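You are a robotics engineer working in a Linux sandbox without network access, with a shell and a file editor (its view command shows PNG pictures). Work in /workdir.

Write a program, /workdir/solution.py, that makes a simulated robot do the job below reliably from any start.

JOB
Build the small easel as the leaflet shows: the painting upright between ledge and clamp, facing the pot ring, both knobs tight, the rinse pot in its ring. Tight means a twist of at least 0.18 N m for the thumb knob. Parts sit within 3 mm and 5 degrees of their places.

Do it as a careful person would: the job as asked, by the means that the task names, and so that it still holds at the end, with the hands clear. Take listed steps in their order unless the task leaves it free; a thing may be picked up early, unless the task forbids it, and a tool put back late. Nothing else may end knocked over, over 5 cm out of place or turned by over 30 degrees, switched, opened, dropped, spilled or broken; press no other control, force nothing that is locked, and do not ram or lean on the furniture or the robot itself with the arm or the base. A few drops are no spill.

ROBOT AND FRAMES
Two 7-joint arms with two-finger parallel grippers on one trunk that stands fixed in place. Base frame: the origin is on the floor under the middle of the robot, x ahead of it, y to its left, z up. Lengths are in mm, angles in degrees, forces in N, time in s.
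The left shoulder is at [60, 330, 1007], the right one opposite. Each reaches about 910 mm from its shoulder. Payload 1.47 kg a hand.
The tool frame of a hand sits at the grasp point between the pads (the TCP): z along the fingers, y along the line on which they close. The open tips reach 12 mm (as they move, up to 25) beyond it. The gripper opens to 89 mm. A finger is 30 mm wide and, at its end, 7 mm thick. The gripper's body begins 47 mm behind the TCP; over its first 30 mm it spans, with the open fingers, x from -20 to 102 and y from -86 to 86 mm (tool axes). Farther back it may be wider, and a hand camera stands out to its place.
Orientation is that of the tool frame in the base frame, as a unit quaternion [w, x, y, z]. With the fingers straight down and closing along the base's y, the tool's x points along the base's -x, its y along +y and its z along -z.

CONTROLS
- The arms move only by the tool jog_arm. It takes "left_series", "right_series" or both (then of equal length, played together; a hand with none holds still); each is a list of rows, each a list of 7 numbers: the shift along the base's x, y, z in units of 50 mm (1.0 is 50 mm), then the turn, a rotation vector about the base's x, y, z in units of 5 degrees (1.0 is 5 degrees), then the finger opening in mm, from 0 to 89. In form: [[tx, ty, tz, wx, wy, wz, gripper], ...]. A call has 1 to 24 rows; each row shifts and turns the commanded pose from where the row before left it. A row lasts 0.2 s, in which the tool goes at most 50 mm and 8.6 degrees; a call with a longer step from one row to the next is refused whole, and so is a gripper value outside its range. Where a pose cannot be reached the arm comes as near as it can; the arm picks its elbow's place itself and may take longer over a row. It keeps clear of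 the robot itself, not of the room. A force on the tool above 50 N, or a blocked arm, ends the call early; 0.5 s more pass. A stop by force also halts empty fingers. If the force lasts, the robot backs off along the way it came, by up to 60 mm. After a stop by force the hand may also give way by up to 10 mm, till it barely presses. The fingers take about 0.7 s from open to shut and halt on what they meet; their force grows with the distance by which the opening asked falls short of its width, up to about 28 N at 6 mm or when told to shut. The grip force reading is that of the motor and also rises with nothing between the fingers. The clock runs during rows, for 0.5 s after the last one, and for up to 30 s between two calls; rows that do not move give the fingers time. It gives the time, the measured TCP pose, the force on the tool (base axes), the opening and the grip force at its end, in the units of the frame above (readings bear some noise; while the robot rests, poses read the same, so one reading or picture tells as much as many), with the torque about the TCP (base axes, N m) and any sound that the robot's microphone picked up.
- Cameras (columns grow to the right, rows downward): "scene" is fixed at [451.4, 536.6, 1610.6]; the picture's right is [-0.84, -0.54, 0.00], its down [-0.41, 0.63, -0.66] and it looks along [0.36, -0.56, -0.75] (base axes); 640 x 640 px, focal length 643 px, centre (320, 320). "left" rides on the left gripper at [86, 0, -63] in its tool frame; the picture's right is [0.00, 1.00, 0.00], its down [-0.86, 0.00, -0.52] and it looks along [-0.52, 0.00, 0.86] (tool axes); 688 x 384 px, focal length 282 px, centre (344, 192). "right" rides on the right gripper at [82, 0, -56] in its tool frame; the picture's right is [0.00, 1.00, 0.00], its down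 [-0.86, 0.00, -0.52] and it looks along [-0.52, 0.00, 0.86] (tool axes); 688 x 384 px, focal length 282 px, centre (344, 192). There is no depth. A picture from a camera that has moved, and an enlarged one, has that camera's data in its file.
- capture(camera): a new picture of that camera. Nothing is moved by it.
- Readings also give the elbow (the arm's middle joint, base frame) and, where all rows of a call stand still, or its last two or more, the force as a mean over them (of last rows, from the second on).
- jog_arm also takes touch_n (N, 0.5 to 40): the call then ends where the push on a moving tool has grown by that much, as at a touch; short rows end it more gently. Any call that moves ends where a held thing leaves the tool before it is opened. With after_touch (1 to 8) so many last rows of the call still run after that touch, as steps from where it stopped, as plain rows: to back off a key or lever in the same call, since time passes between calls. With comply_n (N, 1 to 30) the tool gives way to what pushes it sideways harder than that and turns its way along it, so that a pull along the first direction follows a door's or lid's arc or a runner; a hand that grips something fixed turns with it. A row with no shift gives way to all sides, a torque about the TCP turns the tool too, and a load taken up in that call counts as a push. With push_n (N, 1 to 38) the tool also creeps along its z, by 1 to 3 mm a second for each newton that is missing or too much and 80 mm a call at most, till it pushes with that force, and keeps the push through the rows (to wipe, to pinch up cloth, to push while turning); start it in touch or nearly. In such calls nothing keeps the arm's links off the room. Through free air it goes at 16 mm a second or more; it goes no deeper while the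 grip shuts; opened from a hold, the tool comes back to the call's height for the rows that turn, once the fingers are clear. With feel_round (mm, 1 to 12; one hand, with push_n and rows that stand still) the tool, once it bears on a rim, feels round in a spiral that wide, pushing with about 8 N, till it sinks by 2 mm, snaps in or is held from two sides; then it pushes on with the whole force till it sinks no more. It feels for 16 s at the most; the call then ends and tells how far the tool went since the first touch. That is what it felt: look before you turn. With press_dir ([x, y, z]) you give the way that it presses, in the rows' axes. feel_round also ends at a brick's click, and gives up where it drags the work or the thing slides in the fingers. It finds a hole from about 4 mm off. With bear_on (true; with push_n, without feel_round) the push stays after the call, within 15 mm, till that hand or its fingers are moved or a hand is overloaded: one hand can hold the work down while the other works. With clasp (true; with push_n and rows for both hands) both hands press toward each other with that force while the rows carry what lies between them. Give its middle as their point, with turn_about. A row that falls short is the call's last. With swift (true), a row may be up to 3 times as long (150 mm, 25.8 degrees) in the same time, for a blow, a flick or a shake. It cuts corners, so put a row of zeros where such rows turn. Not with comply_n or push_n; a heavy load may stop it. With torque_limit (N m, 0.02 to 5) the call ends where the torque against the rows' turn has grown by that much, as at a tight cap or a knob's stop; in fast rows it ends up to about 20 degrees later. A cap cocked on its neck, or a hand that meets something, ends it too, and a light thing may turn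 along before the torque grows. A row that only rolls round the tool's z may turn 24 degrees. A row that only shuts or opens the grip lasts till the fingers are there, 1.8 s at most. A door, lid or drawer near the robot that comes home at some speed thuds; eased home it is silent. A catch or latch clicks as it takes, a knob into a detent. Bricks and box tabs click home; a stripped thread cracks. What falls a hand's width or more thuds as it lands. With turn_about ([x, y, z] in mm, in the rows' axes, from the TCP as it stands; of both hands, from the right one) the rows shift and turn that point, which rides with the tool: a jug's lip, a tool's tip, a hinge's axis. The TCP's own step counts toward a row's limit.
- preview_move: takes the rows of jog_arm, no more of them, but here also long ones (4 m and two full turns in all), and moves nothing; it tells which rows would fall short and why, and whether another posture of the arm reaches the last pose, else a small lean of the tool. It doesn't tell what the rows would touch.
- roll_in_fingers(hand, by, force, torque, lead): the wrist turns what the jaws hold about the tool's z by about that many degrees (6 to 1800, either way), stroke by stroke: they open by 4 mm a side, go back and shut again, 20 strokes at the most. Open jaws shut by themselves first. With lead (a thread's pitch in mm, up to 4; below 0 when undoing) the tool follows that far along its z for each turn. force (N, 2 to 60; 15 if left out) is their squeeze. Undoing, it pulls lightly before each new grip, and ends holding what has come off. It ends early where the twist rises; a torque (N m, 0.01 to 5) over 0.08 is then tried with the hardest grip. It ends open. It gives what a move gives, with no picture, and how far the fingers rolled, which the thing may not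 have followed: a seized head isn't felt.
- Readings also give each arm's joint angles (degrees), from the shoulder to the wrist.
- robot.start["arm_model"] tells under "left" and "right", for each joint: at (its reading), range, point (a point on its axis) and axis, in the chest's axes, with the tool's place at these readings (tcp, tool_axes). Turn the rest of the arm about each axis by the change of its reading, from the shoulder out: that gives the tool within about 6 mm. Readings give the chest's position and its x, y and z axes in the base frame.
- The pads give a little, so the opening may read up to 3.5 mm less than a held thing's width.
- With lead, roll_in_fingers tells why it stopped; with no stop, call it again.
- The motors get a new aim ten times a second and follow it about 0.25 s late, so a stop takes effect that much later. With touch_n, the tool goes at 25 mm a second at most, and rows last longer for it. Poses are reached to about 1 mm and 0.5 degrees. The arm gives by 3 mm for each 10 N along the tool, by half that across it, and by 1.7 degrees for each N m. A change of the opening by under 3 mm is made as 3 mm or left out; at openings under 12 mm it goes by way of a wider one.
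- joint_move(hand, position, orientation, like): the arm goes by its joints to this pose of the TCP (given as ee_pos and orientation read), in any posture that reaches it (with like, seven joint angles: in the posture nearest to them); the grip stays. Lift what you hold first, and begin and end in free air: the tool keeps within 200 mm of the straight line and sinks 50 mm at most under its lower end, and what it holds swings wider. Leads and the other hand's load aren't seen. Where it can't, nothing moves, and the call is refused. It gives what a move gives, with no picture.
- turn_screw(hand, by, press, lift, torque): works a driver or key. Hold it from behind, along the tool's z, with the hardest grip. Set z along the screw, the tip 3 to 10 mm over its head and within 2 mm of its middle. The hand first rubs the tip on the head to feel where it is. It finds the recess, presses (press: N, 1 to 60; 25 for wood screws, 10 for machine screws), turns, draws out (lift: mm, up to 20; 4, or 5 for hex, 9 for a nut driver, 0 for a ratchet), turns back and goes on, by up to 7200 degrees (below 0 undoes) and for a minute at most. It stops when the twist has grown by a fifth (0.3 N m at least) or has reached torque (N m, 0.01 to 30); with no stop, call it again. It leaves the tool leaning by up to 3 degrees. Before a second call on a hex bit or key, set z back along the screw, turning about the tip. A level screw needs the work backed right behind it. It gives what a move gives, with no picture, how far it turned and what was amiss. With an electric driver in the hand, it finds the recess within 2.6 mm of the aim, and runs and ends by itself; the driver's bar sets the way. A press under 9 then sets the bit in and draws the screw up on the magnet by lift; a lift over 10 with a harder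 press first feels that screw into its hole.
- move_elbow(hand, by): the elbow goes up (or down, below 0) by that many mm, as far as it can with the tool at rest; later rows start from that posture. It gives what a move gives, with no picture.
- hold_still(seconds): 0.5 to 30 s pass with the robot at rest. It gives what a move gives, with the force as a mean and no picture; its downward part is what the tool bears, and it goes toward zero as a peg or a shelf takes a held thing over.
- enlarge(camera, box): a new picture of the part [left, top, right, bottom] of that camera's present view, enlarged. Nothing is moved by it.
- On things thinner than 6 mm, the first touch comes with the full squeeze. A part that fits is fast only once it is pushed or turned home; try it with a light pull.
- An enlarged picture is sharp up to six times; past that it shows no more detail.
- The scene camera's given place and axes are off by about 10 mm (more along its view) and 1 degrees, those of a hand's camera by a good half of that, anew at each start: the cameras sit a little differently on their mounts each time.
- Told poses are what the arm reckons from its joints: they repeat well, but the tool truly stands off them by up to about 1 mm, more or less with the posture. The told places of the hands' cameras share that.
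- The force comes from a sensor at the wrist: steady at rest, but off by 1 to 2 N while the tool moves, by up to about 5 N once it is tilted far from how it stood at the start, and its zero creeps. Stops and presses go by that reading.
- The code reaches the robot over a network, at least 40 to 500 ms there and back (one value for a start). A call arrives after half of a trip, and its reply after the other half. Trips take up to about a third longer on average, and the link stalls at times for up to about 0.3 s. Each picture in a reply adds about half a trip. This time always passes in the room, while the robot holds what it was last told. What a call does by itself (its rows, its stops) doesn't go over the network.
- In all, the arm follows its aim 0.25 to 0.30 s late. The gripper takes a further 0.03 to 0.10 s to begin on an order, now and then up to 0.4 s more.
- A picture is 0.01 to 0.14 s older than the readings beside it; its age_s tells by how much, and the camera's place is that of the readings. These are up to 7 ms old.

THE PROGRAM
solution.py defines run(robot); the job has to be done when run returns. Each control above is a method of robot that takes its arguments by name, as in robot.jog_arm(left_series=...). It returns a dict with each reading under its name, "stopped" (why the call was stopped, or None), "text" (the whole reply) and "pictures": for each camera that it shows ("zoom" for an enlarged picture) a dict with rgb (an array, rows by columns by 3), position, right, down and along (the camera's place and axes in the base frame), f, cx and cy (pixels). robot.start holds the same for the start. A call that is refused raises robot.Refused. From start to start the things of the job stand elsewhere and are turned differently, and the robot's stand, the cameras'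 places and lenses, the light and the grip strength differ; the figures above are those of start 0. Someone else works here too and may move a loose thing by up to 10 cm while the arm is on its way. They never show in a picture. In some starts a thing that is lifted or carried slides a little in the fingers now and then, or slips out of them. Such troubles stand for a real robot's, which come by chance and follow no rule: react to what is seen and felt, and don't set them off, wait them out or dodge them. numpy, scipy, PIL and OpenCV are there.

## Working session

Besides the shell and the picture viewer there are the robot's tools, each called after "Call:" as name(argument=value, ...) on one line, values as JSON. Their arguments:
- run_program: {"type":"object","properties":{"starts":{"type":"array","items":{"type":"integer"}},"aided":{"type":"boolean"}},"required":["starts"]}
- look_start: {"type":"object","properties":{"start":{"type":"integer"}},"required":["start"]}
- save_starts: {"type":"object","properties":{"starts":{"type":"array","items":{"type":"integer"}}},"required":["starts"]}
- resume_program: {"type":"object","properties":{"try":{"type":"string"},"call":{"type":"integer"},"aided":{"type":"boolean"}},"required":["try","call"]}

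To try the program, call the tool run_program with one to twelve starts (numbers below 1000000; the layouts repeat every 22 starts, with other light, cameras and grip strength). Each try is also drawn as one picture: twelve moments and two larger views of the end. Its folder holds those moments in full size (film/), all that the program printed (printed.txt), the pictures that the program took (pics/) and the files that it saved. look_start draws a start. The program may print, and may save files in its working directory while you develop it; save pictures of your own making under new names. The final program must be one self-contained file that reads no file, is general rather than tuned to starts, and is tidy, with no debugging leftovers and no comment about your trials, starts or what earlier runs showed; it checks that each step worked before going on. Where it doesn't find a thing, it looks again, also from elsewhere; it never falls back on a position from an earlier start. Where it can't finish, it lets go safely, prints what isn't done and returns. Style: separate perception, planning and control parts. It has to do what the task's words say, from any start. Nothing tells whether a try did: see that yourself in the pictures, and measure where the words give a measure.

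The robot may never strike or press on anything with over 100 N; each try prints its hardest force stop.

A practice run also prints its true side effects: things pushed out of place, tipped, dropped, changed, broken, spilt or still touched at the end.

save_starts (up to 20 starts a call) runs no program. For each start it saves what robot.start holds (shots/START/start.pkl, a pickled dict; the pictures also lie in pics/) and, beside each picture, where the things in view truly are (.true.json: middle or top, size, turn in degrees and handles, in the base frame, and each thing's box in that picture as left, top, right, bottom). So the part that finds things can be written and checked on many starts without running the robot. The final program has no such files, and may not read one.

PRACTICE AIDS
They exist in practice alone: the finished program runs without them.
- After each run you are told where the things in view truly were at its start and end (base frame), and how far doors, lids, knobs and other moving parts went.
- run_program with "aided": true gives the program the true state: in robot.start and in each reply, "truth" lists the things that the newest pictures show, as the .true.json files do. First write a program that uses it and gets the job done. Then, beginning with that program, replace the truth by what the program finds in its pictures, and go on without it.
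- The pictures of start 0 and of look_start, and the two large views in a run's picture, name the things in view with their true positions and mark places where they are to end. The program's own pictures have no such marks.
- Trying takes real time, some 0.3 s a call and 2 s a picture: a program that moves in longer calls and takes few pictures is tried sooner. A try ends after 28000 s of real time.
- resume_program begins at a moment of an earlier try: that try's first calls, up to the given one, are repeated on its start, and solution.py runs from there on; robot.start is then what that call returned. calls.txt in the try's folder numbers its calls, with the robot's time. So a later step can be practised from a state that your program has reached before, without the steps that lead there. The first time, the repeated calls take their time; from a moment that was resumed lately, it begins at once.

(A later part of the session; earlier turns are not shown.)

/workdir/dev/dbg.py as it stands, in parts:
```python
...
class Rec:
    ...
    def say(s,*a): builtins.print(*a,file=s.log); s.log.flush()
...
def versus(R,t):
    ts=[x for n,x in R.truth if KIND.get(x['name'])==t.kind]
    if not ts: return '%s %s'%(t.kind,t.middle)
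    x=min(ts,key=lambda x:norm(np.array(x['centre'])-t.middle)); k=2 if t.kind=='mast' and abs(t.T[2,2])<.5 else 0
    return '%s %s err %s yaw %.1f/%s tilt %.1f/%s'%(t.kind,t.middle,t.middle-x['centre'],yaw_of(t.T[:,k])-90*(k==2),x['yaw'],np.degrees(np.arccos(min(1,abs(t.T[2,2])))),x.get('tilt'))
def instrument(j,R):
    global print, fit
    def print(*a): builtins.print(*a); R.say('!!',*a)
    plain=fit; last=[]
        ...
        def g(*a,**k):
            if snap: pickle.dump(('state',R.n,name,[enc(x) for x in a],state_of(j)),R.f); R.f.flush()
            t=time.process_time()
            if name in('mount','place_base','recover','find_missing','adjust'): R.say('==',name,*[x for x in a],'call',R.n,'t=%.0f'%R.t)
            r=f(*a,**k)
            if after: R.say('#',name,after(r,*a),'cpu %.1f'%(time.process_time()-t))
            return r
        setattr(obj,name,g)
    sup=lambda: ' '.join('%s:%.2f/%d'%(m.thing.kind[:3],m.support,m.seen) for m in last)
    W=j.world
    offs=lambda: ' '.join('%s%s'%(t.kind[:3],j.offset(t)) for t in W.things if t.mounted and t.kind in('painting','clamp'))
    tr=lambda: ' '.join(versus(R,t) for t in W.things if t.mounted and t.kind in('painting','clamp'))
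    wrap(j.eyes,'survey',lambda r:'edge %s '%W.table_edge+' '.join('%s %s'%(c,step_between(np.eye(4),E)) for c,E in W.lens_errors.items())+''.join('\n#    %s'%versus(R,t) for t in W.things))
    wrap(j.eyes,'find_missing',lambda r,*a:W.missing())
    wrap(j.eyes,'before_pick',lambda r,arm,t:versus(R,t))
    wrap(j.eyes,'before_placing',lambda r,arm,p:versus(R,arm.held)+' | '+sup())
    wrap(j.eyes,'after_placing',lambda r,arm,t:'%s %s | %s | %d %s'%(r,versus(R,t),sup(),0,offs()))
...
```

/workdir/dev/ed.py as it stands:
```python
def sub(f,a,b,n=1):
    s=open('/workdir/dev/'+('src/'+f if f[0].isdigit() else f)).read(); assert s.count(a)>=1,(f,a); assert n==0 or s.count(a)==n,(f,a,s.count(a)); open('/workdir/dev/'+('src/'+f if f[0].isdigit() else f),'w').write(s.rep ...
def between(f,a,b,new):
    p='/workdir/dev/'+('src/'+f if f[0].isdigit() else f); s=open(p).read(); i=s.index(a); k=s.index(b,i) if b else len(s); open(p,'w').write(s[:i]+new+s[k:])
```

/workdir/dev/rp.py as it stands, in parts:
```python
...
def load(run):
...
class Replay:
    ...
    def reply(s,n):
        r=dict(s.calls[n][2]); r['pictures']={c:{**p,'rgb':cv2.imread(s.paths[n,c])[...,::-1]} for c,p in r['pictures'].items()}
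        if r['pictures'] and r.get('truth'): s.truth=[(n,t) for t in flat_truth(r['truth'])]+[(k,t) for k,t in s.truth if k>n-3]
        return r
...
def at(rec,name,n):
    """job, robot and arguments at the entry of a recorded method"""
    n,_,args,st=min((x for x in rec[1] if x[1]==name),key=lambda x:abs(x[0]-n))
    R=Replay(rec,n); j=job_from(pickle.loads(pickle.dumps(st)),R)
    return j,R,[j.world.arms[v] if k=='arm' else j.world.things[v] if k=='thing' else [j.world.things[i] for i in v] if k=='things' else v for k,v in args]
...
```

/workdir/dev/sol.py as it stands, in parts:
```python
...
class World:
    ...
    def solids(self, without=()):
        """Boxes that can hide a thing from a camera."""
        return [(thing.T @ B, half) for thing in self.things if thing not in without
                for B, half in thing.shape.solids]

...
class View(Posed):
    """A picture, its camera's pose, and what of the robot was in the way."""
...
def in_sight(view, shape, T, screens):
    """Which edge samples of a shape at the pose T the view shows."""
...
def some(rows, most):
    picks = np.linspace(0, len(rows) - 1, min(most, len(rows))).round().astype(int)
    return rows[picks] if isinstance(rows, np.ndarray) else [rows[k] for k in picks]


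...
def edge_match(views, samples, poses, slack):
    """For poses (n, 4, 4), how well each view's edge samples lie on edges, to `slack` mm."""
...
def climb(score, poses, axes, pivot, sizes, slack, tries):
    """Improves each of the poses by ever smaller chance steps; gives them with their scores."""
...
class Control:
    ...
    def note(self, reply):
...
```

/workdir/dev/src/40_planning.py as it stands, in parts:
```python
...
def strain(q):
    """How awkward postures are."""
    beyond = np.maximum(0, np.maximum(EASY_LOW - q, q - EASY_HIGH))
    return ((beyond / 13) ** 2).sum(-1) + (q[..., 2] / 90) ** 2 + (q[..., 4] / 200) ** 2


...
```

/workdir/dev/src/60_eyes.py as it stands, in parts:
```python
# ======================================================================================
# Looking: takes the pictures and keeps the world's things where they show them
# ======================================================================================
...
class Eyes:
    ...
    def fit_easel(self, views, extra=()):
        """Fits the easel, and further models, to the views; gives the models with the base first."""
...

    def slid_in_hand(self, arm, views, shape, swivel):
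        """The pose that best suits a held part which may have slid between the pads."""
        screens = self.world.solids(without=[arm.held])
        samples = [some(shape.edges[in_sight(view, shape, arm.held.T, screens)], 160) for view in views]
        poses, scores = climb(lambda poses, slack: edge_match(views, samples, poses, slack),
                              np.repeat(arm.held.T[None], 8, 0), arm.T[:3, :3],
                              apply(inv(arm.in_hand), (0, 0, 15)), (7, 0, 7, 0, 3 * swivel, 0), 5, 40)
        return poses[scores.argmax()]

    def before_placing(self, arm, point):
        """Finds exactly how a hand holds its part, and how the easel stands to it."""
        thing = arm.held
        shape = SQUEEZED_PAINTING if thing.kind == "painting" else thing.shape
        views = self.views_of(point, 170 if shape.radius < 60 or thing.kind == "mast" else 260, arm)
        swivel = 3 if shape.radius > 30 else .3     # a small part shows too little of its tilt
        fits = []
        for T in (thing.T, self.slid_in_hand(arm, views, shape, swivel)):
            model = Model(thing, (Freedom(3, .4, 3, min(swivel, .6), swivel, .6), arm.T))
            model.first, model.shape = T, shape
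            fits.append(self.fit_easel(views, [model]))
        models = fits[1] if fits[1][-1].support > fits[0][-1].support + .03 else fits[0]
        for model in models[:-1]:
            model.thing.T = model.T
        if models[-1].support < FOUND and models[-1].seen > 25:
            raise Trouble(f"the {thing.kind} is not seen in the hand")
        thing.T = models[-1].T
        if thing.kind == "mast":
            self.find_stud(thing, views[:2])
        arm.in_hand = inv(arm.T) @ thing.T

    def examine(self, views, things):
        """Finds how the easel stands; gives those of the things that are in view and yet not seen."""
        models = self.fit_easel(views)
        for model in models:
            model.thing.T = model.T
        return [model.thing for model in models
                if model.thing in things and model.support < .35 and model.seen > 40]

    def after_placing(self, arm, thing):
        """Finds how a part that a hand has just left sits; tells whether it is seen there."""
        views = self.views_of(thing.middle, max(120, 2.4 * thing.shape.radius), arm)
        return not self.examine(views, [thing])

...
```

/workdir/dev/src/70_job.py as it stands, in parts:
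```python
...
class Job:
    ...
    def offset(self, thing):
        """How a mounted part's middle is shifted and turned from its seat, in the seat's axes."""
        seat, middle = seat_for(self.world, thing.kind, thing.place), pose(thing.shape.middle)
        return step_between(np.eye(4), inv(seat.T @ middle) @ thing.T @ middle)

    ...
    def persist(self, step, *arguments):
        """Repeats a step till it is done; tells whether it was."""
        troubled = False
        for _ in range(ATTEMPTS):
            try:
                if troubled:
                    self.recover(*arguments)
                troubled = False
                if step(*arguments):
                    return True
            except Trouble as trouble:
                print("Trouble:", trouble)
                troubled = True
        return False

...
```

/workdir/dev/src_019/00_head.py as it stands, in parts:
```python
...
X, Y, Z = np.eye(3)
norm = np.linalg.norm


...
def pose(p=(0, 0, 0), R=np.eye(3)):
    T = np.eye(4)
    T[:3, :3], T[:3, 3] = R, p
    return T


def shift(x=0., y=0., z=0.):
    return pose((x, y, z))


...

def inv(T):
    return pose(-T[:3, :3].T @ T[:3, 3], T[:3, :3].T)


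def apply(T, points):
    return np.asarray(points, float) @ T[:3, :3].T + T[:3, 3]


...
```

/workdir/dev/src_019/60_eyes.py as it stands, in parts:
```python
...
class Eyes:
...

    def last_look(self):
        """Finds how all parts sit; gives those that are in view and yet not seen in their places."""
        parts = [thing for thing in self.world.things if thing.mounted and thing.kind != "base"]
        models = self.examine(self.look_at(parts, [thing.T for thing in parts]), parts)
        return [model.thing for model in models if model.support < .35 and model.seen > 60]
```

Call:
resume_program(try="018_start12", call=391, aided=true)

```text
start 12: the program ran to its end; ended at 1187 s after 143 calls; force stops 0; side effects: none; picture: runs/020_start12/film.png
truly, at the start (base frame, mm): easel base middle [716.0, -80.0, 769.0], turned -92.0 degrees; easel mast middle [703.0, 79.0, 748.0], turned -89.0 degrees; spacer block middle [525.0, 189.0, 753.0], turned -103.0 degrees; easel mast middle [660.0, -271.0, 748.0], turned -92.0 degrees; spacer block middle [572.0, 276.0, 753.0], turned -72.0 degrees; canvas ledge middle [747.0, 145.0, 750.0], turned 3.0 degrees; balloon painting middle [832.0, -435.0, 813.0], turned -63.0 degrees; canvas clamp middle [629.0, -348.0, 750.0], turned 0.0 degrees; head rail middle [618.0, -465.0, 747.0], turned 26.0 degrees; rinse pot middle [773.0, 286.0, 765.0], turned -111.0 degrees; thumb knob middle [601.0, 144.0, 749.0], turned -100.0 degrees; thumb knob middle [642.0, 236.0, 749.0], turned -56.0 degrees
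truly, at the end (base frame, mm): easel base middle [606.0, -90.0, 769.0], turned 25.0 degrees; easel mast middle [638.0, -29.0, 889.0], turned -65.0 degrees; spacer block middle [645.0, -43.0, 807.0], turned -65.0 degrees; easel mast middle [538.0, -74.0, 889.0], turned 25.0 degrees; spacer block middle [545.0, -89.0, 807.0], turned -155.0 degrees; canvas ledge middle [596.0, -69.0, 832.0], turned 25.0 degrees; balloon painting middle [591.0, -67.0, 901.0], turned 24.0 degrees; canvas clamp middle [584.0, -45.0, 966.0], turned 25.0 degrees; head rail middle [578.0, -31.0, 1002.0], turned 25.0 degrees; rinse pot middle [693.0, -111.0, 781.0], turned -38.0 degrees; thumb knob middle [528.0, -52.0, 1017.0], turned 178.0 degrees; thumb knob middle [628.0, -6.0, 1017.0], turned -72.0 degrees; canvas stand middle [832.0, -435.0, 760.0], turned -63.0 degrees
rance(balls, self.world.boxes()) > 40
           ~~~~~~~~~^^^^^^^^^^^^^^^^^^^^^^^^^^^
  File "solution.py", line 154, in clearance
    lo, hi = centres.min(0), centres.max(0)
             ~~~~~~~~~~~^^^
    return umr_minimum(a, axis, None, out, keepdims, initial, where)
ValueError: zero-size array to reduction operation minimum which has no identity
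```

```bash
cd /workdir; grep -vE "^ +[0-9]+ (capture|enlarge)" runs/020_start12/log.txt | cut -c1-250 | head -120
```

```text
#> start [606.0, -90.0, 769.0] 25.0 clamp 19 [  0.9  -4.  173.9] [948.0, 984.0] nting 80 [ -1.6 -16.6 105.7] [835.0, 966.0]  rail 11 [  0.5   5.1 212.1] [992.0, 1011.0]
  393 joint l [ -23.   23.    9.   92.   76.   84. -111.] dq0 t=963 p [668.8, 254.5, 1102.8] F [0.3, -0.2, 0.2] g 69.2  
  394 joint l [ -52.   36.   54.   92.   42.   85. -152.] dq0 t=965 p [590.4, 215.0, 1059.5] F [0.3, -0.3, 0.6] g 69.2  
  396 joint r [-16.  48.   2.  60.  63. 106. -75.] dq1 t=968 p [668.3, -254.9, 1023.1] F [-0.4, -0.3, -0.4] g 61.2  
# inspect [] | bas:0.94/275 cla:0.95/276 pai:0.87/161 led:0.97/243 mas:0.96/50 pot:0.88/149 rai:0.89/221 mas:0.88/39 kno:0.68/163 spa:0.47/52 kno:0.74/160 spa:0.53/44 | cla[ 0.7 -0.3 -0.4 -8.2  0.   0. ] pai[-1.7 -1.  -0.   0.9 -0.   1.1]
#    clamp [587.  -44.8 966.5] err [1.  0.2 0.5] yaw 24.6/25.0 tilt 19.2/19 painting [594.8 -67.7 901.2] err [0.8 0.3 0.2] yaw 25.7/25.0 tilt 10.1/80 cpu 0.7
#> looked [606.0, -90.0, 769.0] 25.0 clamp 19 [  0.9  -4.  173.9] [948.0, 984.0] nting 80 [ -1.6 -16.6 105.7] [835.0, 966.0]  rail 11 [  0.5   5.1 212.1] [992.0, 1011.0]
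  400 jog_a r (1, [0.0, 0.0, 0.0, 0.0, 0.0, 0.0, 0.0])   t=970 p [668.1, -255.0, 1022.4] F [-0.2, -0.5, -0.6] g 0.0  
  401 joint r [ 10.  30.   1.  71.  32.  89. -17.] dq0 t=973 p [608.7, -95.1, 1030.0] F [0.1, -0.5, -1.0] g 0.0  
  402 jog_a r (3, [-5.9, 14.0, -22.0, 0.1, 0.0, 0.0, 0.0])   t=974 p [602.7, -80.8, 1008.2] F [-0.3, -0.2, -1.0] g 0.0  
  403 jog_a r (12, [-2.5, 5.3, -9.4, -0.0, 0.1, -0.2, 0.0]) touch_n=4   t=978 p [600.5, -75.8, 1001.3] F [-0.4, -0.4, 0.9] g 0.0 STOP stopped in row 12 (right hand): the force on the tool changed by as much as was asked; the commanded pose now  
  404 jog_a r (5, [0.9, -2.0, 3.3, 0.0, 0.0, 0.0, 0.0])   t=980 p [601.5, -79.0, 1004.1] F [0.0, -0.4, -0.8] g 0.0  
  405 jog_a r (4, [7.5, -15.8, 26.2, -0.1, 0.1, -0.1, 0.0])   t=981 p [609.5, -94.8, 1030.2] F [-0.2, -0.3, -0.7] g 0.0  
# nudge ((0, -31.7, 20), array([ 0.,  1., -1.]), (0,), 3, 4) cpu 0.1
#> clamp only [606.0, -90.0, 769.0] 25.0 clamp 19 [  0.9  -4.  173.9] [949.0, 984.0] nting 80 [ -1.2 -15.7 105.9] [835.0, 966.0]  rail 11 [  0.5   5.1 212.1] [992.0, 1011.0]
  407 joint l [ -17.   40.   14.   82.   65.   94. -122.] dq1 t=983 p [635.9, 161.6, 1003.3] F [0.3, -0.1, 0.5] g 69.2  
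  409 joint r [ 25.  10.  -5.  86. -10. 100.  -4.] dq2 t=986 p [500.7, -209.4, 1077.4] F [0.0, -0.4, -1.2] g 0.0  
  410 joint r [ 61.  12.  21. 110. -73.  93.  83.] dq3 t=988 p [370.4, 88.3, 1059.5] F [0.0, -0.2, -1.4] g 0.0  
# inspect [] | bas:0.94/324 cla:0.95/338 pai:0.85/192 led:0.94/291 mas:0.99/70 pot:0.98/116 rai:0.94/251 mas:0.94/77 kno:0.82/152 spa:0.67/61 kno:0.78/164 spa:0.65/55 | cla[ 0.6 -0.1 -0.1 -7.9  0.   0.1] pai[-1.3 -0.8  0.   0.8 -0.   0.8]
#    clamp [586.4 -45.4 966.4] err [ 0.4 -0.4  0.4] yaw 24.6/25.0 tilt 18.8/19 painting [594.8 -67.9 900.9] err [ 0.8 -0.9 -0.1] yaw 25.4/25.0 tilt 10.1/80 cpu 0.7
  413 joint l [  25.    6.  -43.  122.   81.   92. -128.] dq0 t=992 p [541.6, 217.8, 1065.2] F [0.1, 0.0, 0.8] g 69.2  
  415 joint r [ 63.   5.  19. 114. -70.  93.  80.] dq0 t=994 p [353.7, 65.4, 1087.9] F [0.4, 0.1, -1.0] g 0.0  
  416 joint r [ 10. -13.   2. 135.   5.  82. -34.] dq3 t=997 p [332.6, -251.1, 928.7] F [0.0, -0.4, -1.1] g 0.0  
  417 joint r [ -9. -15. -16. 136.  74.  75. -78.] dq2 t=999 p [507.2, -311.1, 1084.1] F [0.4, -0.8, -0.4] g 0.0  
# inspect [] | bas:0.97/303 cla:0.83/340 pai:0.90/158 led:0.95/245 mas:0.94/48 pot:0.94/185 rai:0.93/256 mas:0.89/38 kno:0.64/177 spa:0.48/53 kno:0.76/175 spa:0.56/39 | cla[ 0.7  0.  -0.2 -7.5  0.  -0.1] pai[-1.8 -0.9  0.   0.8 -0.   1. ]
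#    clamp [586.5 -45.  965.9] err [ 0.5 -0.  -0.1] yaw 24.5/25.0 tilt 18.3/19 painting [594.4 -68.1 900.5] err [ 0.4 -1.1 -0.5] yaw 25.5/25.0 tilt 10.1/80 cpu 0.7
  420 jog_a l (1, [0.0, 0.0, 0.0, 0.0, 0.0, 0.0, 0.0])   t=1002 p [542.2, 218.0, 1065.3] F [0.5, 0.0, 0.7] g 0.0  
  421 joint l [ 56.  13. -48.  78.  29. 117. -93.] dq7 t=1004 p [435.5, 124.4, 1139.9] F [0.4, -0.1, 0.8] g 0.0  
  422 joint l [  85.   38.  -30.   58.  -29.   85. -100.] dq3 t=1006 p [456.3, -183.0, 1100.8] F [-0.3, 0.2, 0.8] g 0.0  
  423 joint l [  85.   53.  -30.   68.  -29.   85. -100.] dq3 t=1008 p [458.5, -132.2, 898.1] F [0.1, -0.2, 0.6] g 0.0  
  424 jog_a l (3, [24.2, 10.9, 0.4, -0.1, 0.0, -0.1, 0.0])   t=1009 p [482.3, -121.7, 899.1] F [-0.4, -0.1, 1.3] g 0.0  
  425 jog_a l (9, [7.7, 3.8, -0.6, 0.0, -0.1, -0.2, 0.0]) touch_n=6   t=1012 p [490.1, -118.3, 898.6] F [-0.8, -1.1, 0.8] g 0.0  
  426 jog_a l (5, [-3.6, -1.7, -0.0, 0.0, 0.0, 0.0, 0.0])   t=1013 p [487.2, -119.4, 897.9] F [-0.2, -0.1, 0.9] g 0.0  
  427 jog_a l (4, [-29.1, -13.1, 0.6, 0.0, -0.1, 0.3, 0.0])   t=1015 p [457.2, -133.1, 898.7] F [-0.2, 0.1, 1.2] g 0.0  
# nudge ((np.float64(-90.0), 0, 60), array([1., 0., 0.]), (40, 55, 70), 0.0, 6) cpu 0.5
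  428 joint l [ 84.  27.  -9.  91. -68.  86.  78.] dq1 t=1020 p [403.5, -161.7, 1039.6] F [0.0, 0.1, 0.6] g 0.0  
  REFUSED joint_move [ -51.8   24.7   33.5  100.5   62.7   90.  -127.5] [ 595.1 -305.8 1063. ] it found no way there; nothing moved
  REFUSED joint_move [ -40.1   23.    44.8   99.8   67.8   73.8 -127.5] [ 618.6 -127.9 1105. ] it found no way there; nothing moved
  REFUSED joint_move [-46.1  30.2  34.2 109.8  48.3  56.2 -94.7] [ 617.8 -315.9  880.9] it found no way there; nothing moved
  REFUSED joint_move [ -39.7   14.    10.4  108.7   68.9   99.4 -125. ] [ 551.4 -337.8 1074.1] it found no way there; nothing moved
  REFUSED joint_move [ -31.8   22.6   21.7   99.7   72.1   84.4 -125. ] [ 629.9 -222.5 1069.9] it found no way there; nothing moved
  REFUSED joint_move [ -48.1   29.9   29.   107.8   50.7   89.6 -125.3] [ 532.5 -295.7  944. ] it found no way there; nothing moved
  REFUSED joint_move [ -35.5   28.4   35.7   93.6   45.1   91.1 -137.5] [ 558.1 -180.5 1027.7] it found no way there; nothing moved
  REFUSED joint_move [ -34.9   32.9   36.2  101.8   65.5   95.9 -126.8] [ 540.6 -127.8 1048. ] it found no way there; nothing moved
# inspect [] | bas:0.93/252 cla:0.85/225 pai:0.89/141 led:0.94/160 mas:0.91/23 pot:0.91/176 rai:0.90/166 mas:0.95/9 kno:0.68/119 spa:0.14/16 kno:0.75/121 spa:0.00/0 | cla[ 0.6  0.  -0.1 -7.   0.1  0.1] pai[ 0.5 -0.6  0.   0.8 -0.   0.6]
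#    clamp [585.8 -45.5 965.3] err [-0.2 -0.5 -0.7] yaw 24.7/25.0 tilt 18.0/19 painting [595.6 -67.4 899.9] err [-0.4 -1.4 -1.1] yaw 25.1/25.0 tilt 10.1/80 cpu 0.9
  431 jog_a r (1, [0.0, 0.0, 0.0, 0.0, 0.0, 0.0, 0.0])   t=1024 p [507.5, -311.1, 1083.1] F [0.1, -0.5, -0.5] g 0.0  
  432 joint l [ 86.  21.  -9.  97. -68.  88.  77.] dq0 t=1026 p [387.5, -138.0, 1067.9] F [0.2, 0.2, 1.1] g 0.0  
  433 joint l [-10. -20.   0. 125.   0.  50.   0.] dq0 t=1028 p [526.1, 412.7, 1094.8] F [0.0, -0.1, 0.8] g 0.0  
  434 joint r [   0.   35.    9.   78.   32.   82. -115.] dq2 t=1031 p [620.4, -122.1, 950.8] F [0.0, -0.3, -0.5] g 0.0  
  435 jog_a r (3, [-11.2, 23.8, -5.0, -0.0, -0.1, 0.1, 0.0])   t=1032 p [609.0, -98.3, 945.8] F [-0.3, -0.5, -0.6] g 0.0  
  436 jog_a r (11, [-4.1, 9.4, -2.0, 0.1, 0.2, 0.1, 0.0]) touch_n=2.5   t=1035 p [605.4, -89.8, 943.8] F [0.6, -2.4, -0.5] g 0.0  
  437 jog_a r (5, [1.6, -3.6, 0.8, 0.0, 0.0, 0.0, 0.0])   t=1037 p [606.1, -92.2, 944.2] F [-0.2, -0.2, -0.7] g 0.0  
  438 jog_a r (4, [14.1, -30.2, 6.7, -0.1, -0.3, -0.4, 0.0])   t=1039 p [619.9, -123.0, 951.5] F [-0.4, -0.3, -0.6] g 0.0  
# nudge ((0, -7, 100), array([0., 1., 0.]), (25, 40, 55), 2.5, 2.5) cpu 0.4
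  439 jog_a r (1, [0.0, 0.0, 0.0, 0.0, 0.0, 0.0, 0.0])   t=1040 p [620.4, -122.6, 951.3] F [-0.2, -0.4, -0.7] g 0.0  
  440 joint r [   1.   33.    8.   73.   33.   87. -112.] dq0 t=1041 p [620.7, -122.7, 990.8] F [-0.6, 0.0, -0.9] g 0.0  
  441 joint r [   9.   29.    2.   72.   32.   88. -108.] dq0 t=1042 p [608.4, -96.5, 1029.0] F [-0.7, 0.0, -1.1] g 0.0  
  442 jog_a r (3, [-6.6, 14.4, -22.4, -0.1, -0.2, 0.2, 0.0])   t=1043 p [601.0, -81.8, 1006.6] F [-0.3, -0.3, -0.4] g 0.0  
  443 jog_a r (11, [-1.7, 5.3, -9.1, 0.1, 0.2, 0.0, 0.0]) touch_n=4   t=1047 p [599.7, -77.2, 999.6] F [-0.2, -1.2, 0.9] g 0.0 STOP stopped in row 11 (right hand): the force on the tool changed by as much as was asked; the commanded pose now  
  444 jog_a r (4, [0.9, -2.0, 3.3, 0.0, 0.0, 0.0, 0.0])   t=1048 p [601.0, -79.1, 1002.6] F [-0.4, -0.3, -0.6] g 0.0  
  445 jog_a r (4, [7.1, -16.8, 26.4, -0.1, -0.2, -0.5, 0.0])   t=1050 p [608.2, -96.8, 1028.6] F [-0.4, -0.3, -0.5] g 0.0  
# nudge ((0, -31.7, 20), array([ 0.,  1., -1.]), (0,), 3, 4) cpu 0.1
  446 joint l [ -7.   9.  -6. 105.  74.  86. -73.] dq1 t=1053 p [597.9, 214.7, 1120.1] F [0.3, -0.2, 0.5] g 0.0  
  447 joint l [ -7.  11.  -6. 108.  74.  85. -77.] dq1 t=1054 p [598.4, 214.6, 1079.4] F [0.3, 0.1, 1.0] g 0.0  
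  449 joint r [ -32.   34.   39.   80.   35.   83. -132.] dq0 t=1056 p [629.2, -178.9, 1052.4] F [-0.4, -0.8, -0.4] g 0.0  
  450 joint r [ -58.   42.   56.   89.   36.   88. -152.] dq0 t=1058 p [588.7, -268.6, 1039.4] F [-0.6, -0.8, -0.4] g 0.0  
# inspect [] | bas:0.90/186 cla:0.93/364 pai:0.87/214 led:0.95/254 mas:0.93/48 pot:1.00/31 rai:0.94/256 mas:0.96/38 kno:0.72/164 spa:0.74/27 kno:0.74/163 spa:0.47/49 | cla[ 0.2  0.4 -0.1 -0.1 -0.1 -0. ] pai[ 1.   0.9  0.  -0.  -0.1  0.8]
#    clamp [585.6 -44.4 966.3] err [-0.4 -0.4  0.3] yaw 24.5/25.0 tilt 11.2/11 painting [595.8 -65.1 900.7] err [ 0.8 -1.1 -0.3] yaw 25.4/25.0 tilt 11.1/79 cpu 0.7
#> squared [606.0, -90.0, 769.0] 25.0 clamp 11 [  1.3  -3.1 174.1] [952.0, 981.0] nting 79 [  1.  -13.4 106.3] [835.0, 966.0]  rail 11 [ -0.4   5.7 211.2] [992.0, 1011.0]
  454 jog_a l (1, [0.0, 0.0, 0.0, 0.0, 0.0, 0.0, 0.0])   t=1061 p [598.1, 214.4, 1079.6] F [0.3, 0.0, 0.9] g 0.0  
  455 joint l [  9.  52.   5.  68.  67.  64. -10.] dq1 t=1064 p [723.7, 5.8, 903.2] F [0.5, 0.0, 0.7] g 0.0  
  456 jog_a l (3, [-24.0, -10.9, 0.1, 0.1, 0.0, 0.1, 0.0])   t=1065 p [700.6, -4.8, 903.8] F [0.2, -0.4, 0.6] g 0.0  
  457 jog_a l (13, [-11.8, -5.3, -0.4, 0.1, 0.1, -0.1, 0.0]) touch_n=6   t=1068 p [688.8, -10.0, 903.6] F [1.4, 0.1, 0.7] g 0.0  
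  458 jog_a l (5, [3.6, 1.7, -0.0, 0.0, 0.0, 0.0, 0.0])   t=1070 p [691.4, -8.3, 903.4] F [0.3, 0.0, 0.5] g 0.0  
  459 jog_a l (4, [32.8, 14.4, -0.1, -0.4, -0.1, -0.1, 0.0])   t=1072 p [724.3, 5.9, 903.2] F [0.4, -0.6, 0.3] g 0.0  
# nudge ((90, 0, 60), array([-1., -0., -0.]), (40, 55, 70), 4, 6) cpu 0.2
#> pushed aside [606.0, -90.0, 769.0] 25.0 clamp 13 [ -0.9  -3.2 174.1] [951.0, 982.0] nting 79 [ -3.9 -14.5 106.1] [835.0, 966.0]  rail 11 [ -0.4   5.5 212.2] [992.0, 1011.0]
  461 joint l [22. 27.  6. 62. 32. 55. 25.] dq0 t=1075 p [674.8, -67.3, 1197.8] F [0.1, 0.1, 0.5] g 0.0  
  462 joint l [ 78. -11.   7. 136. -70.  71. 120.] dq5 t=1078 p [293.5, -55.7, 1035.8] F [0.3, 0.1, 0.4] g 0.0  
  464 joint r [ -33.   13.   21.  102.   63.   86. -128.] dq0 t=1080 p [589.2, -227.0, 1091.1] F [-0.2, -0.4, 0.0] g 0.0  
  465 joint r [ -26.   11.   -3.  109.   60.   93. -125.] dq1 t=1082 p [542.8, -350.6, 1038.0] F [-0.4, -0.6, -0.5] g 0.0  
# inspect [] | bas:0.90/376 cla:0.89/350 pai:0.47/198 led:0.91/313 mas:0.76/51 pot:0.97/175 rai:0.84/173 mas:0.52/34 kno:0.78/97 spa:0.19/32 kno:0.79/60 spa:0.14/16 | cla[-0.8 -0.3 -0.2 -1.6 -0.1 -0. ] pai[ 2.  -0.1 -0.1  0.1 -0.2  1.5]
#    clamp [584.5 -45.6 966. ] err [ 0.5 -0.6  0. ] yaw 24.5/25.0 tilt 12.7/13 painting [596.8 -65.8 900.4] err [ 5.8  1.2 -0.6] yaw 26.0/24.0 tilt 11.0/79 cpu 0.8
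  468 joint l [   4.   18.   34.  106. -130.  -50.   21.] dq3 t=1087 p [322.8, -93.8, 1013.2] F [0.3, -0.1, 0.6] g 0.0  
  469 joint l [ -31.   29.   27.  107. -111.  -68.   10.] dq1 t=1089 p [519.9, 146.1, 1040.1] F [0.6, -0.6, 0.6] g 0.0  
  471 joint r [-22.  46.  12.  62.  58. 104. -72.] dq1 t=1092 p [661.7, -254.9, 1043.3] F [-0.7, -0.6, -0.5] g 0.0  
# inspect ['painting'] | bas:0.94/198 cla:0.90/341 pai:0.28/139 led:0.97/192 mas:0.94/41 pot:0.93/139 rai:0.93/252 mas:0.29/70 kno:0.73/161 spa:0.41/55 kno:0.73/154 spa:0.57/35 | cla[-1.  -3.9 -0.3 -1.9 -0.  -0. ] pai[ 2.6 -3.5 -0.5  2.3 -0.1  1.3]
#    clamp [585.1 -45.3 966.4] err [ 1.1 -0.3  0.4] yaw 24.6/25.0 tilt 14.1/13 painting [598.5 -66.1 900.8] err [ 7.5  0.9 -0.2] yaw 25.9/24.0 tilt 9.9/79 cpu 0.7
  474 jog_a l (1, [0.0, 0.0, 0.0, 0.0, 0.0, 0.0, 0.0])   t=1094 p [520.0, 146.3, 1040.1] F [0.5, -0.3, 0.7] g 0.0  
  475 joint l [ -8.  64.  28.  68.  10.   0. -35.] dq2 t=1098 p [888.6, 204.9, 863.9] F [0.2, 0.4, 0.5] g 0.0  
  476 joint l [-5. 55. 28. 70. 48. 55. -5.] dq0 t=1100 p [722.9, 8.4, 903.1] F [0.6, 0.2, 0.7] g 0.0  
  477 jog_a l (3, [-23.9, -11.3, 0.1, -0.0, -0.0, -0.1, 0.0])   t=1101 p [699.6, -2.8, 902.8] F [0.3, -0.2, 0.6] g 0.0  
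  478 jog_a l (9, [-7.8, -3.4, 0.4, 0.1, 0.1, -0.1, 0.0]) touch_n=6   t=1104 p [691.3, -6.8, 903.5] F [0.2, -0.2, 0.3] g 0.0  
  479 jog_a l (5, [3.6, 1.7, -0.0, 0.0, 0.0, 0.0, 0.0])   t=1106 p [694.7, -5.4, 903.2] F [0.2, -0.4, 0.5] g 0.0  
  480 jog_a l (4, [28.9, 13.8, 0.0, -0.0, 0.0, -0.0, 0.0])   t=1107 p [723.8, 8.2, 903.7] F [0.2, -0.6, 0.9] g 0.0  
# nudge ((np.float64(90.0), 0, 60), array([-1., -0., -0.]), (40, 55, 70), 0.0, 6) cpu 0.3
  481 joint l [ -4.  10.   0. 113.  68.  72. -80.] dq1 t=1110 p [585.4, 166.4, 1020.3] F [0.9, -0.5, 1.1] g 0.0  
  482 joint l [   1.    3.   -9.  122.   71.   74. -123.] dq9 t=1112 p [548.5, 187.8, 1017.7] F [0.5, -0.4, 0.7] g 0.0  
  484 joint r [ 29.  13.  -4.  78. -12.  92.  66.] dq0 t=1116 p [555.0, -158.6, 1110.5] F [-0.5, 0.4, -0.9] g 0.0  
  485 joint r [ 88.  24. -18.  89. -59. 100.  75.] dq2 t=1118 p [418.1, 65.8, 1097.5] F [-0.3, 0.4, -0.9] g 0.0  
  486 joint r [ 83.  38. -18.  77. -57.  96.  75.] dq2 t=1120 p [456.2, 107.5, 1040.1] F [-0.7, 0.7, -1.6] g 0.0  
# inspect [] | bas:0.97/292 cla:0.92/302 pai:0.46/177 led:0.94/267 mas:0.91/64 pot:0.90/88 rai:0.92/247 mas:0.26/242 kno:0.65/137 spa:0.64/41 kno:0.71/158 spa:0.60/56 | cla[ -2.1 -19.6  -1.9   3.4  -0.3  -0.1] pai[  3.1 -12.4  -2.7   6.2  -0.4   0.1]
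#    clamp [584.7 -45.6 966.6] err [ 0.7 -0.6  0.6] yaw 24.6/25.0 tilt 13.5/13 painting [599.  -65.1 900.8] err [ 8.   1.9 -0.2] yaw 24.7/24.0 tilt 10.8/79 cpu 1.0
  489 jog_a l (1, [0.0, 0.0, 0.0, 0.0, 0.0, 0.0, 0.0])   t=1122 p [548.9, 186.9, 1017.9] F [-0.1, -0.2, 0.5] g 0.0  
  490 joint r [ 19. -10.   2.  92. -10.  83.  38.] dq1 t=1125 p [509.3, -196.2, 1213.5] F [0.1, 0.3, -0.7] g 0.0  
  491 joint r [-10. -20.   0. 125.   0.  50.   0.] dq1 t=1127 p [526.8, -412.1, 1094.3] F [0.0, -0.3, -0.5] g 0.0  
  492 joint l [ 9. 51.  2. 71. 69. 65. 33.] dq1 t=1131 p [717.3, 19.5, 896.7] F [0.6, 0.1, 0.7] g 0.0  
  493 jog_a l (3, [-24.4, -10.9, -0.1, -0.1, -0.1, -0.0, 0.0])   t=1132 p [693.4, 8.5, 896.2] F [0.1, 0.0, 0.7] g 0.0  
  494 jog_a l (10, [-8.4, -3.5, 0.4, 0.0, 0.0, 0.0, 0.0]) touch_n=6   t=1135 p [684.9, 4.6, 896.4] F [0.3, -0.3, 0.8] g 0.0  
  495 jog_a l (4, [3.6, 1.7, -0.0, 0.0, 0.0, 0.0, 0.0])   t=1137 p [688.3, 6.2, 895.9] F [-0.2, -0.6, 0.5] g 0.0  
  496 jog_a l (4, [29.1, 13.6, 0.5, -0.1, -0.0, 0.1, 0.0])   t=1138 p [717.5, 20.2, 896.2] F [0.3, -0.4, 0.6] g 0.0  
# nudge ((np.float64(90.0), 0, 60), array([-1., -0., -0.]), (40, 55, 70), 0.7, 6) cpu 0.4
  497 joint l [ 9. 36.  2. 61. 69. 66. 32.] dq3 t=1141 p [738.8, 18.0, 1166.7] F [0.2, -0.1, 0.7] g 0.0  
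  498 joint l [ 67.  30. -16.  71.  -8.  62.  75.] dq1 t=1144 p [492.4, -205.5, 1047.6] F [-0.3, 0.0, 0.6] g 0.0  
  499 joint l [ 99.  29. -28.  92. -61.  79.  75.] dq2 t=1146 p [404.4, -160.2, 1040.2] F [0.0, -0.2, 0.7] g 0.0  
  501 joint r [  8. -14. -22. 140.  81.  64. -83.] dq1 t=1149 p [519.2, -252.6, 1043.1] F [-0.3, 0.0, -0.3] g 0.0  
# inspect ['painting'] | bas:0.92/375 cla:0.79/402 pai:0.31/162 led:0.96/242 mas:0.62/25 pot:0.92/263 rai:0.90/261 mas:0.16/187 kno:0.71/179 spa:0.14/28 kno:0.78/167 spa:0.16/19 | cla[ -14.2 -125.3  -47.7   40.6   -3.5   -2.1] pai[ -5.3 -76.7 -36.7  
#    clamp [584.1 -45.5 965.8] err [ 0.1 -0.5 -0.2] yaw 24.7/25.0 tilt 12.4/13 painting [597.7 -65.  900. ] err [ 6.7  2.  -1. ] yaw 26.1/24.0 tilt 11.2/79 cpu 0.9
  504 jog_a l (1, [0.0, 0.0, 0.0, 0.0, 0.0, 0.0, 0.0])   t=1152 p [404.8, -160.2, 1040.4] F [-0.1, 0.3, 0.6] g 0.0  
```

```bash
cd /workdir/dev; export OMP_NUM_THREADS=1 OPENBLAS_NUM_THREADS=1; python3 - <<'EOF'
from ed import *
sub('00_head.py','''def inv(T):
    return pose(-T[:3, :3].T @ T[:3, 3], T[:3, :3].T)


''','')
sub('00_head.py','norm = np.linalg.norm\n','inv, norm = np.linalg.inv, np.linalg.norm\n')
sub('00_head.py','lo, hi = centres.min(0), centres.max(0)','lo, hi = centres.min(0, initial=1e4), centres.max(0, initial=-1e4)')
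sub('40_planning.py','''    return ((beyond / 13) ** 2).sum(-1) + (q[..., 2] / 90) ** 2 + (q[..., 4] / 200) ** 2''',
'''    across = np.maximum(0, q[..., 0] - 55) * (q[..., 1] > -10)     # the elbow is before the chest
    return ((beyond / 13) ** 2).sum(-1) + (across / 20) ** 2 + (q[..., 2] / 90) ** 2 + (q[..., 4] / 200) ** 2''')
between('60_eyes.py','    def slid_in_hand(','    def before_placing(','''    def after_slide(self, thing, shape, views, F, sizes):
        """The pose that best suits a part which may have slid and turned about the frame F."""
        screens = self.world.solids(without=[thing])
        samples = [some(shape.edges[in_sight(view, shape, thing.T, screens)], 160) for view in views]
        poses, scores = climb(lambda poses, slack: edge_match(views, samples, poses, slack),
                              np.repeat(thing.T[None], 8, 0), F[:3, :3], apply(inv(thing.T), F[:3, 3]),
                              sizes, 5, 40)
        return poses[scores.argmax()]

''')
sub('60_eyes.py','''        for T in (thing.T, self.slid_in_hand(arm, views, shape, swivel)):''','''        slid = self.after_slide(thing, shape, views, arm.T @ shift(z=15), (7, 0, 7, 0, 3 * swivel, 0))
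        for T in (thing.T, slid):''')
sub('60_eyes.py','''        models = self.fit_easel(views)
        for model in models:
            model.thing.T = model.T
''','''        for thing in things:
            if thing.kind == "painting":
                thing.T = self.after_slide(thing, thing.shape, views, thing.T, (4, 0, 0, 0, 0, 0))
        models = self.fit_easel(views)
        for model in models:
            model.thing.T = model.T
''')
sub('70_job.py','''            except Trouble as trouble:
                print("Trouble:", trouble)
                troubled = True''','''            except (Trouble, ValueError, LookupError) as trouble:
                print("Trouble:", trouble)
                troubled = True''')
sub('dbg.py',"def print(*a): builtins.print(*a); R.say('!!',*a)","def print(*a): builtins.print(*a); R.say('!!',*a,traceback.format_exc() if isinstance(a[-1],Exception) and not isinstance(a[-1],Trouble) else '')")
EOF
./build.sh dbg.py; cat > t17.py <<'EOF'
# replay inspect calls
from rp import *
import sys,rp
def ortho(T):
    u,_,vt=np.linalg.svd(T[:3,:3]); return pose(T[:3,3],u@vt)
for run in sys.argv[1:]:
    rec=load(run); calls=rec[0]
    for n,name,args,st in rec[1]:
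        if name not in('inspect','last_look','after_placing'): continue
        j,R,a=at(rec,name,n); W=j.world
        if name=='after_placing' and a[1].kind not in('painting','clamp'): continue
        if n>470 and '020' in run: break
        print(n,name,'scale',max(abs(np.linalg.det(t.T[:3,:3])-1) for t in W.things))
        for t in W.things: t.T=ortho(t.T)
        views=[]
        for k in range(n+1,n+30):
            if k not in calls: break
            r=R.reply(k); j.control.note(r)
            for c,p in r['pictures'].items():
                cam=calls[k][1]['camera']; views.append(View(p,cam,W))
            if views and views[-1].camera=='scene': break
        things=[t for t in W.things if t.mounted and t.kind!='base']
        plain=rp.fit; log=[]
        def fit(views,models,*a,**k):
            plain(views,models,*a,**k); log[:]=models
        rp.fit=fit; r=j.eyes.examine(views,things); rp.fit=plain
        print('  ',[t.kind for t in r],' '.join('%s:%.2f/%d'%(m.thing.kind[:3],m.support,m.seen) for m in log))
        for t in things:
            if t.kind in('painting','clamp'): print('  ',versus(R,t),j.offset(t))
EOF
python3 t17.py 020_start12 018_start12 018_start5 2>&1 | cut -c1-200
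```

```text
2544 ../solution.py
392 inspect scale 9.53287939964298e-05
   [] bas:0.94/275 cla:0.95/276 pai:0.88/161 led:0.97/243 mas:0.94/50 pot:0.88/149 rai:0.88/221 mas:0.88/39 kno:0.68/163 spa:0.46/52 kno:0.76/160 spa:0.55/44
   clamp [587.  -44.8 966.5] err [1.  0.2 0.5] yaw 24.6/25.0 tilt 19.1/19 [ 0.8 -0.3 -0.4 -8.2  0.   0. ]
   painting [594.8 -67.7 901.2] err [0.8 0.3 0.2] yaw 25.7/25.0 tilt 10.1/80 [-1.8 -1.  -0.   0.8 -0.   1.1]
406 inspect scale 0.000286013645591332
   [] bas:0.94/324 cla:0.95/339 pai:0.86/192 led:0.94/292 mas:1.00/70 pot:0.97/116 rai:0.94/251 mas:0.93/77 kno:0.81/152 spa:0.72/61 kno:0.77/168 spa:0.63/55
   clamp [586.5 -45.4 966.4] err [ 0.5 -0.4  0.4] yaw 24.6/25.0 tilt 18.8/19 [ 0.6 -0.1 -0.1 -7.9  0.   0.1]
   painting [594.8 -68.  900.9] err [ 0.8 -1.  -0.1] yaw 25.4/25.0 tilt 10.1/80 [-1.4 -0.8  0.   0.8 -0.   0.8]
412 inspect scale 0.0008582863715855815
   [] bas:0.97/303 cla:0.85/352 pai:0.90/158 led:0.96/245 mas:0.94/48 pot:0.94/185 rai:0.93/255 mas:0.89/38 kno:0.62/177 spa:0.50/52 kno:0.77/175 spa:0.55/39
   clamp [586.5 -45.  965.9] err [ 0.5  0.  -0.1] yaw 24.5/25.0 tilt 18.3/19 [ 0.8  0.1 -0.2 -7.5  0.1 -0. ]
   painting [594.4 -68.1 900.5] err [ 0.4 -1.1 -0.5] yaw 25.5/25.0 tilt 10.1/80 [-1.8 -0.9  0.   0.8 -0.   1. ]
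427 inspect scale 0.002577069713503688
   [] bas:0.94/252 cla:0.87/239 pai:0.89/141 led:0.94/160 mas:0.91/23 pot:0.91/176 rai:0.89/167 mas:0.93/9 kno:0.68/119 spa:0.14/16 kno:0.74/121 spa:0.00/0
   clamp [585.8 -45.5 965.3] err [-0.2 -0.5 -0.7] yaw 24.7/25.0 tilt 17.9/19 [ 0.7  0.1 -0.1 -7.1  0.1  0.1]
   painting [595.6 -67.4 899.9] err [-0.4 -1.4 -1.1] yaw 25.1/25.0 tilt 10.1/80 [ 0.5 -0.6  0.1  0.8  0.   0.6]
445 inspect scale 0.007751150120498096
   [] bas:0.88/186 cla:0.93/365 pai:0.89/214 led:0.95/254 mas:0.93/48 pot:1.00/31 rai:0.94/256 mas:0.95/38 kno:0.72/165 spa:0.78/27 kno:0.72/164 spa:0.41/49
   clamp [585.6 -44.3 966.3] err [-0.4 -0.3  0.3] yaw 24.6/25.0 tilt 11.2/11 [ 0.4  0.8 -0.1 -0.2  0.  -0. ]
   painting [595.8 -65.  900.7] err [ 0.8 -1.  -0.3] yaw 25.4/25.0 tilt 11.1/79 [ 1.1  1.2  0.1 -0.2 -0.1  0.8]
460 inspect scale 0.023434157037707903
   [] bas:0.91/377 cla:0.90/359 pai:0.95/195 led:0.91/313 mas:0.78/51 pot:0.97/175 rai:0.87/174 mas:0.85/30 kno:0.77/97 spa:0.17/32 kno:0.78/60 spa:0.14/16
   clamp [584.6 -45.5 966. ] err [ 0.6 -0.5  0. ] yaw 24.5/25.0 tilt 12.8/13 [-0.4  0.9 -0.  -1.9 -0.  -0. ]
   painting [591.3 -66.8 900.1] err [ 0.3  0.2 -0.9] yaw 25.4/24.0 tilt 10.9/79 [-3.2  2.   0.1 -0.  -0.1  0.8]
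467 inspect scale 0.07196281935635418
   [] bas:0.96/196 cla:0.89/350 pai:0.89/144 led:0.98/203 mas:0.93/38 pot:0.90/139 rai:0.92/252 mas:0.91/48 kno:0.75/161 spa:0.42/53 kno:0.73/156 spa:0.57/35
   clamp [585.2 -45.3 966.3] err [ 1.2 -0.3  0.3] yaw 24.6/25.0 tilt 14.0/13 [-0.9  0.6  0.1 -3.2 -0.  -0. ]
   painting [592.1 -67.6 900.5] err [ 1.1 -0.6 -0.5] yaw 25.4/24.0 tilt 11.1/79 [-3.9  0.8  0.  -0.2 -0.1  0.8]
192 after_placing scale 1.992939147044126e-11
   [] bas:0.93/382 pai:0.73/226 led:0.98/291 mas:0.83/172 mas:0.89/126 spa:0.56/38 spa:0.54/47
   painting [592.7 -65.6 899.8] err [-1.3  1.4 -1.2] yaw 25.0/24.0 tilt 11.7/78 [-1.9  0.6  0.  -0.8  0.   0.3]
215 after_placing scale 1.7936874208146492e-10
   [] bas:0.94/272 cla:0.96/335 pai:0.92/115 led:0.98/158 mas:0.94/186 mas:0.92/218 spa:0.08/15 spa:0.42/26
   clamp [585.8 -44.9 966.9] err [-0.2  0.1  0.9] yaw 24.7/25.0 tilt 18.8/19 [-0.2 -0.1  0.  -7.9  0.1 -0. ]
   painting [594.6 -65.4 900.3] err [ 0.6  1.6 -0.7] yaw 25.6/25.0 tilt 11.3/79 [-1.   1.2 -0.7 -0.4  0.   0.9]
230 after_placing scale 5.381075585120243e-10
   [] bas:0.94/350 cla:0.96/345 pai:0.95/117 led:0.95/239 mas:0.89/233 mas:0.93/220 spa:0.50/24 spa:0.22/15
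   clamp [585.4 -44.7 966.9] err [ 0.4 -0.7  0.9] yaw 24.7/25.0 tilt 11.6/12 [-0.1  0.8  0.1 -0.8 -0.  -0.1]
   painting [594.2 -65.6 900.3] err [ 0.2  0.4 -0.7] yaw 25.8/25.0 tilt 11.4/78 [-0.9  1.7 -0.6 -0.5 -0.1  1. ]
386 last_look scale 3.1775254988097856e-05
   [] bas:0.92/314 cla:0.92/354 pai:0.89/232 led:0.93/303 mas:0.93/43 pot:0.96/186 rai:0.93/264 mas:0.97/42 kno:0.74/169 spa:0.45/51 kno:0.74/163 spa:0.54/37
   clamp [586.5 -45.2 966.4] err [-0.5 -0.2  0.4] yaw 24.8/25.0 tilt 18.1/18 [ 0.8  0.1 -0.7 -7.3 -0.1  0. ]
   painting [593.7 -66.1 900.9] err [ 0.7  1.9 -0.1] yaw 25.5/25.0 tilt 8.4/80 [-1.5  1.2 -0.1  2.4 -1.   0.7]
417 after_placing scale 9.53287939964298e-05
   [] bas:0.88/298 cla:0.81/192 pai:0.88/112 led:0.90/205 mas:0.82/33 pot:0.90/189 rai:0.87/130 mas:0.67/6 kno:0.70/101 spa:0.00/9 kno:0.74/81 spa:0.13/18
   clamp [586.5 -45.8 965.9] err [-0.5 -0.8 -0.1] yaw 24.8/25.0 tilt 18.2/19 [ 0.8  0.  -0.6 -7.5  0.   0.2]
   painting [596.8 -66.5 900.6] err [-0.2  0.5 -0.4] yaw 25.6/25.0 tilt 11.0/79 [ 1.6  0.1 -0.  -0.3 -0.   1. ]
194 after_placing scale 6.467222313233378e-10
   [] bas:0.95/356 led:0.96/290 pai:0.93/211 mas:0.92/201 mas:0.92/219 spa:0.88/56 spa:0.84/56
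   painting [593.6 -69.8 900.5] err [ 0.6 -2.8 -0.5] yaw 30.4/30.0 tilt 11.6/79 [-0.1  0.6  0.  -0.7 -0.3 -0.1]
218 after_placing scale 5.8205058550697686e-09
   [] bas:0.76/147 cla:0.96/315 led:0.98/126 pai:0.80/104 mas:0.80/194 mas:0.92/250 spa:0.94/39 spa:0.86/14
   clamp [583.7 -49.3 966.5] err [-0.3 -1.3  0.5] yaw 30.1/30.0 tilt 19.4/19 [ 0.6 -0.4 -0.  -8.5 -0.1 -0.4]
   painting [594.3 -69.6 901.1] err [ 0.3 -1.6  0.1] yaw 30.8/30.0 tilt 10.3/80 [ 0.3  0.1  0.5  0.6 -0.8  0.2]
233 after_placing scale 1.7461519341566145e-08
   [] bas:0.96/295 cla:0.94/318 led:0.94/252 pai:0.87/145 mas:0.85/201 mas:0.93/221 spa:0.90/42 spa:0.86/38
   clamp [582.4 -48.6 965.8] err [ 0.4  0.4 -0.2] yaw 30.2/30.0 tilt 18.8/19 [ 0.2 -0.1 -0.1 -7.8  0.  -0.3]
   painting [594.8 -68.7 900.6] err [ 0.8  0.3 -0.4] yaw 30.6/30.0 tilt 9.8/81 [ 1.2 -0.4  0.5  1.1 -0.7 -0.1]
247 after_placing scale 5.238456135536751e-08
   [] bas:0.97/293 cla:0.95/322 led:0.94/254 pai:0.86/145 mas:0.83/202 mas:0.94/228 spa:0.80/42 spa:0.91/38
   clamp [581.9 -48.7 966. ] err [0.9 0.3 0. ] yaw 30.4/30.0 tilt 18.8/19 [-0.2 -0.1 -0.  -7.9 -0.1 -0.3]
   painting [594.3 -68.  900.7] err [ 0.3 -0.  -0.3] yaw 30.6/30.0 tilt 10.2/80 [ 1.2  0.2  0.5  0.7 -0.6 -0.1]
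391 last_look scale 0.003098044967046576
   [] bas:0.86/233 cla:0.87/339 led:0.88/266 pai:0.83/201 mas:0.92/77 rai:0.85/251 pot:0.79/147 mas:0.82/72 spa:0.60/35 kno:0.73/155 spa:0.54/36 kno:0.75/164
   clamp [582.  -49.6 966.1] err [-0.  -0.6  0.1] yaw 30.6/30.0 tilt 18.8/19 [ 0.3 -0.5 -0.4 -8.  -0.8  0.1]
   painting [593.1 -69.9 901.7] err [0.1 0.1 0.7] yaw 31.0/30.0 tilt 9.5/81 [ 0.1 -0.6  1.   1.3 -0.3  0.6]
```

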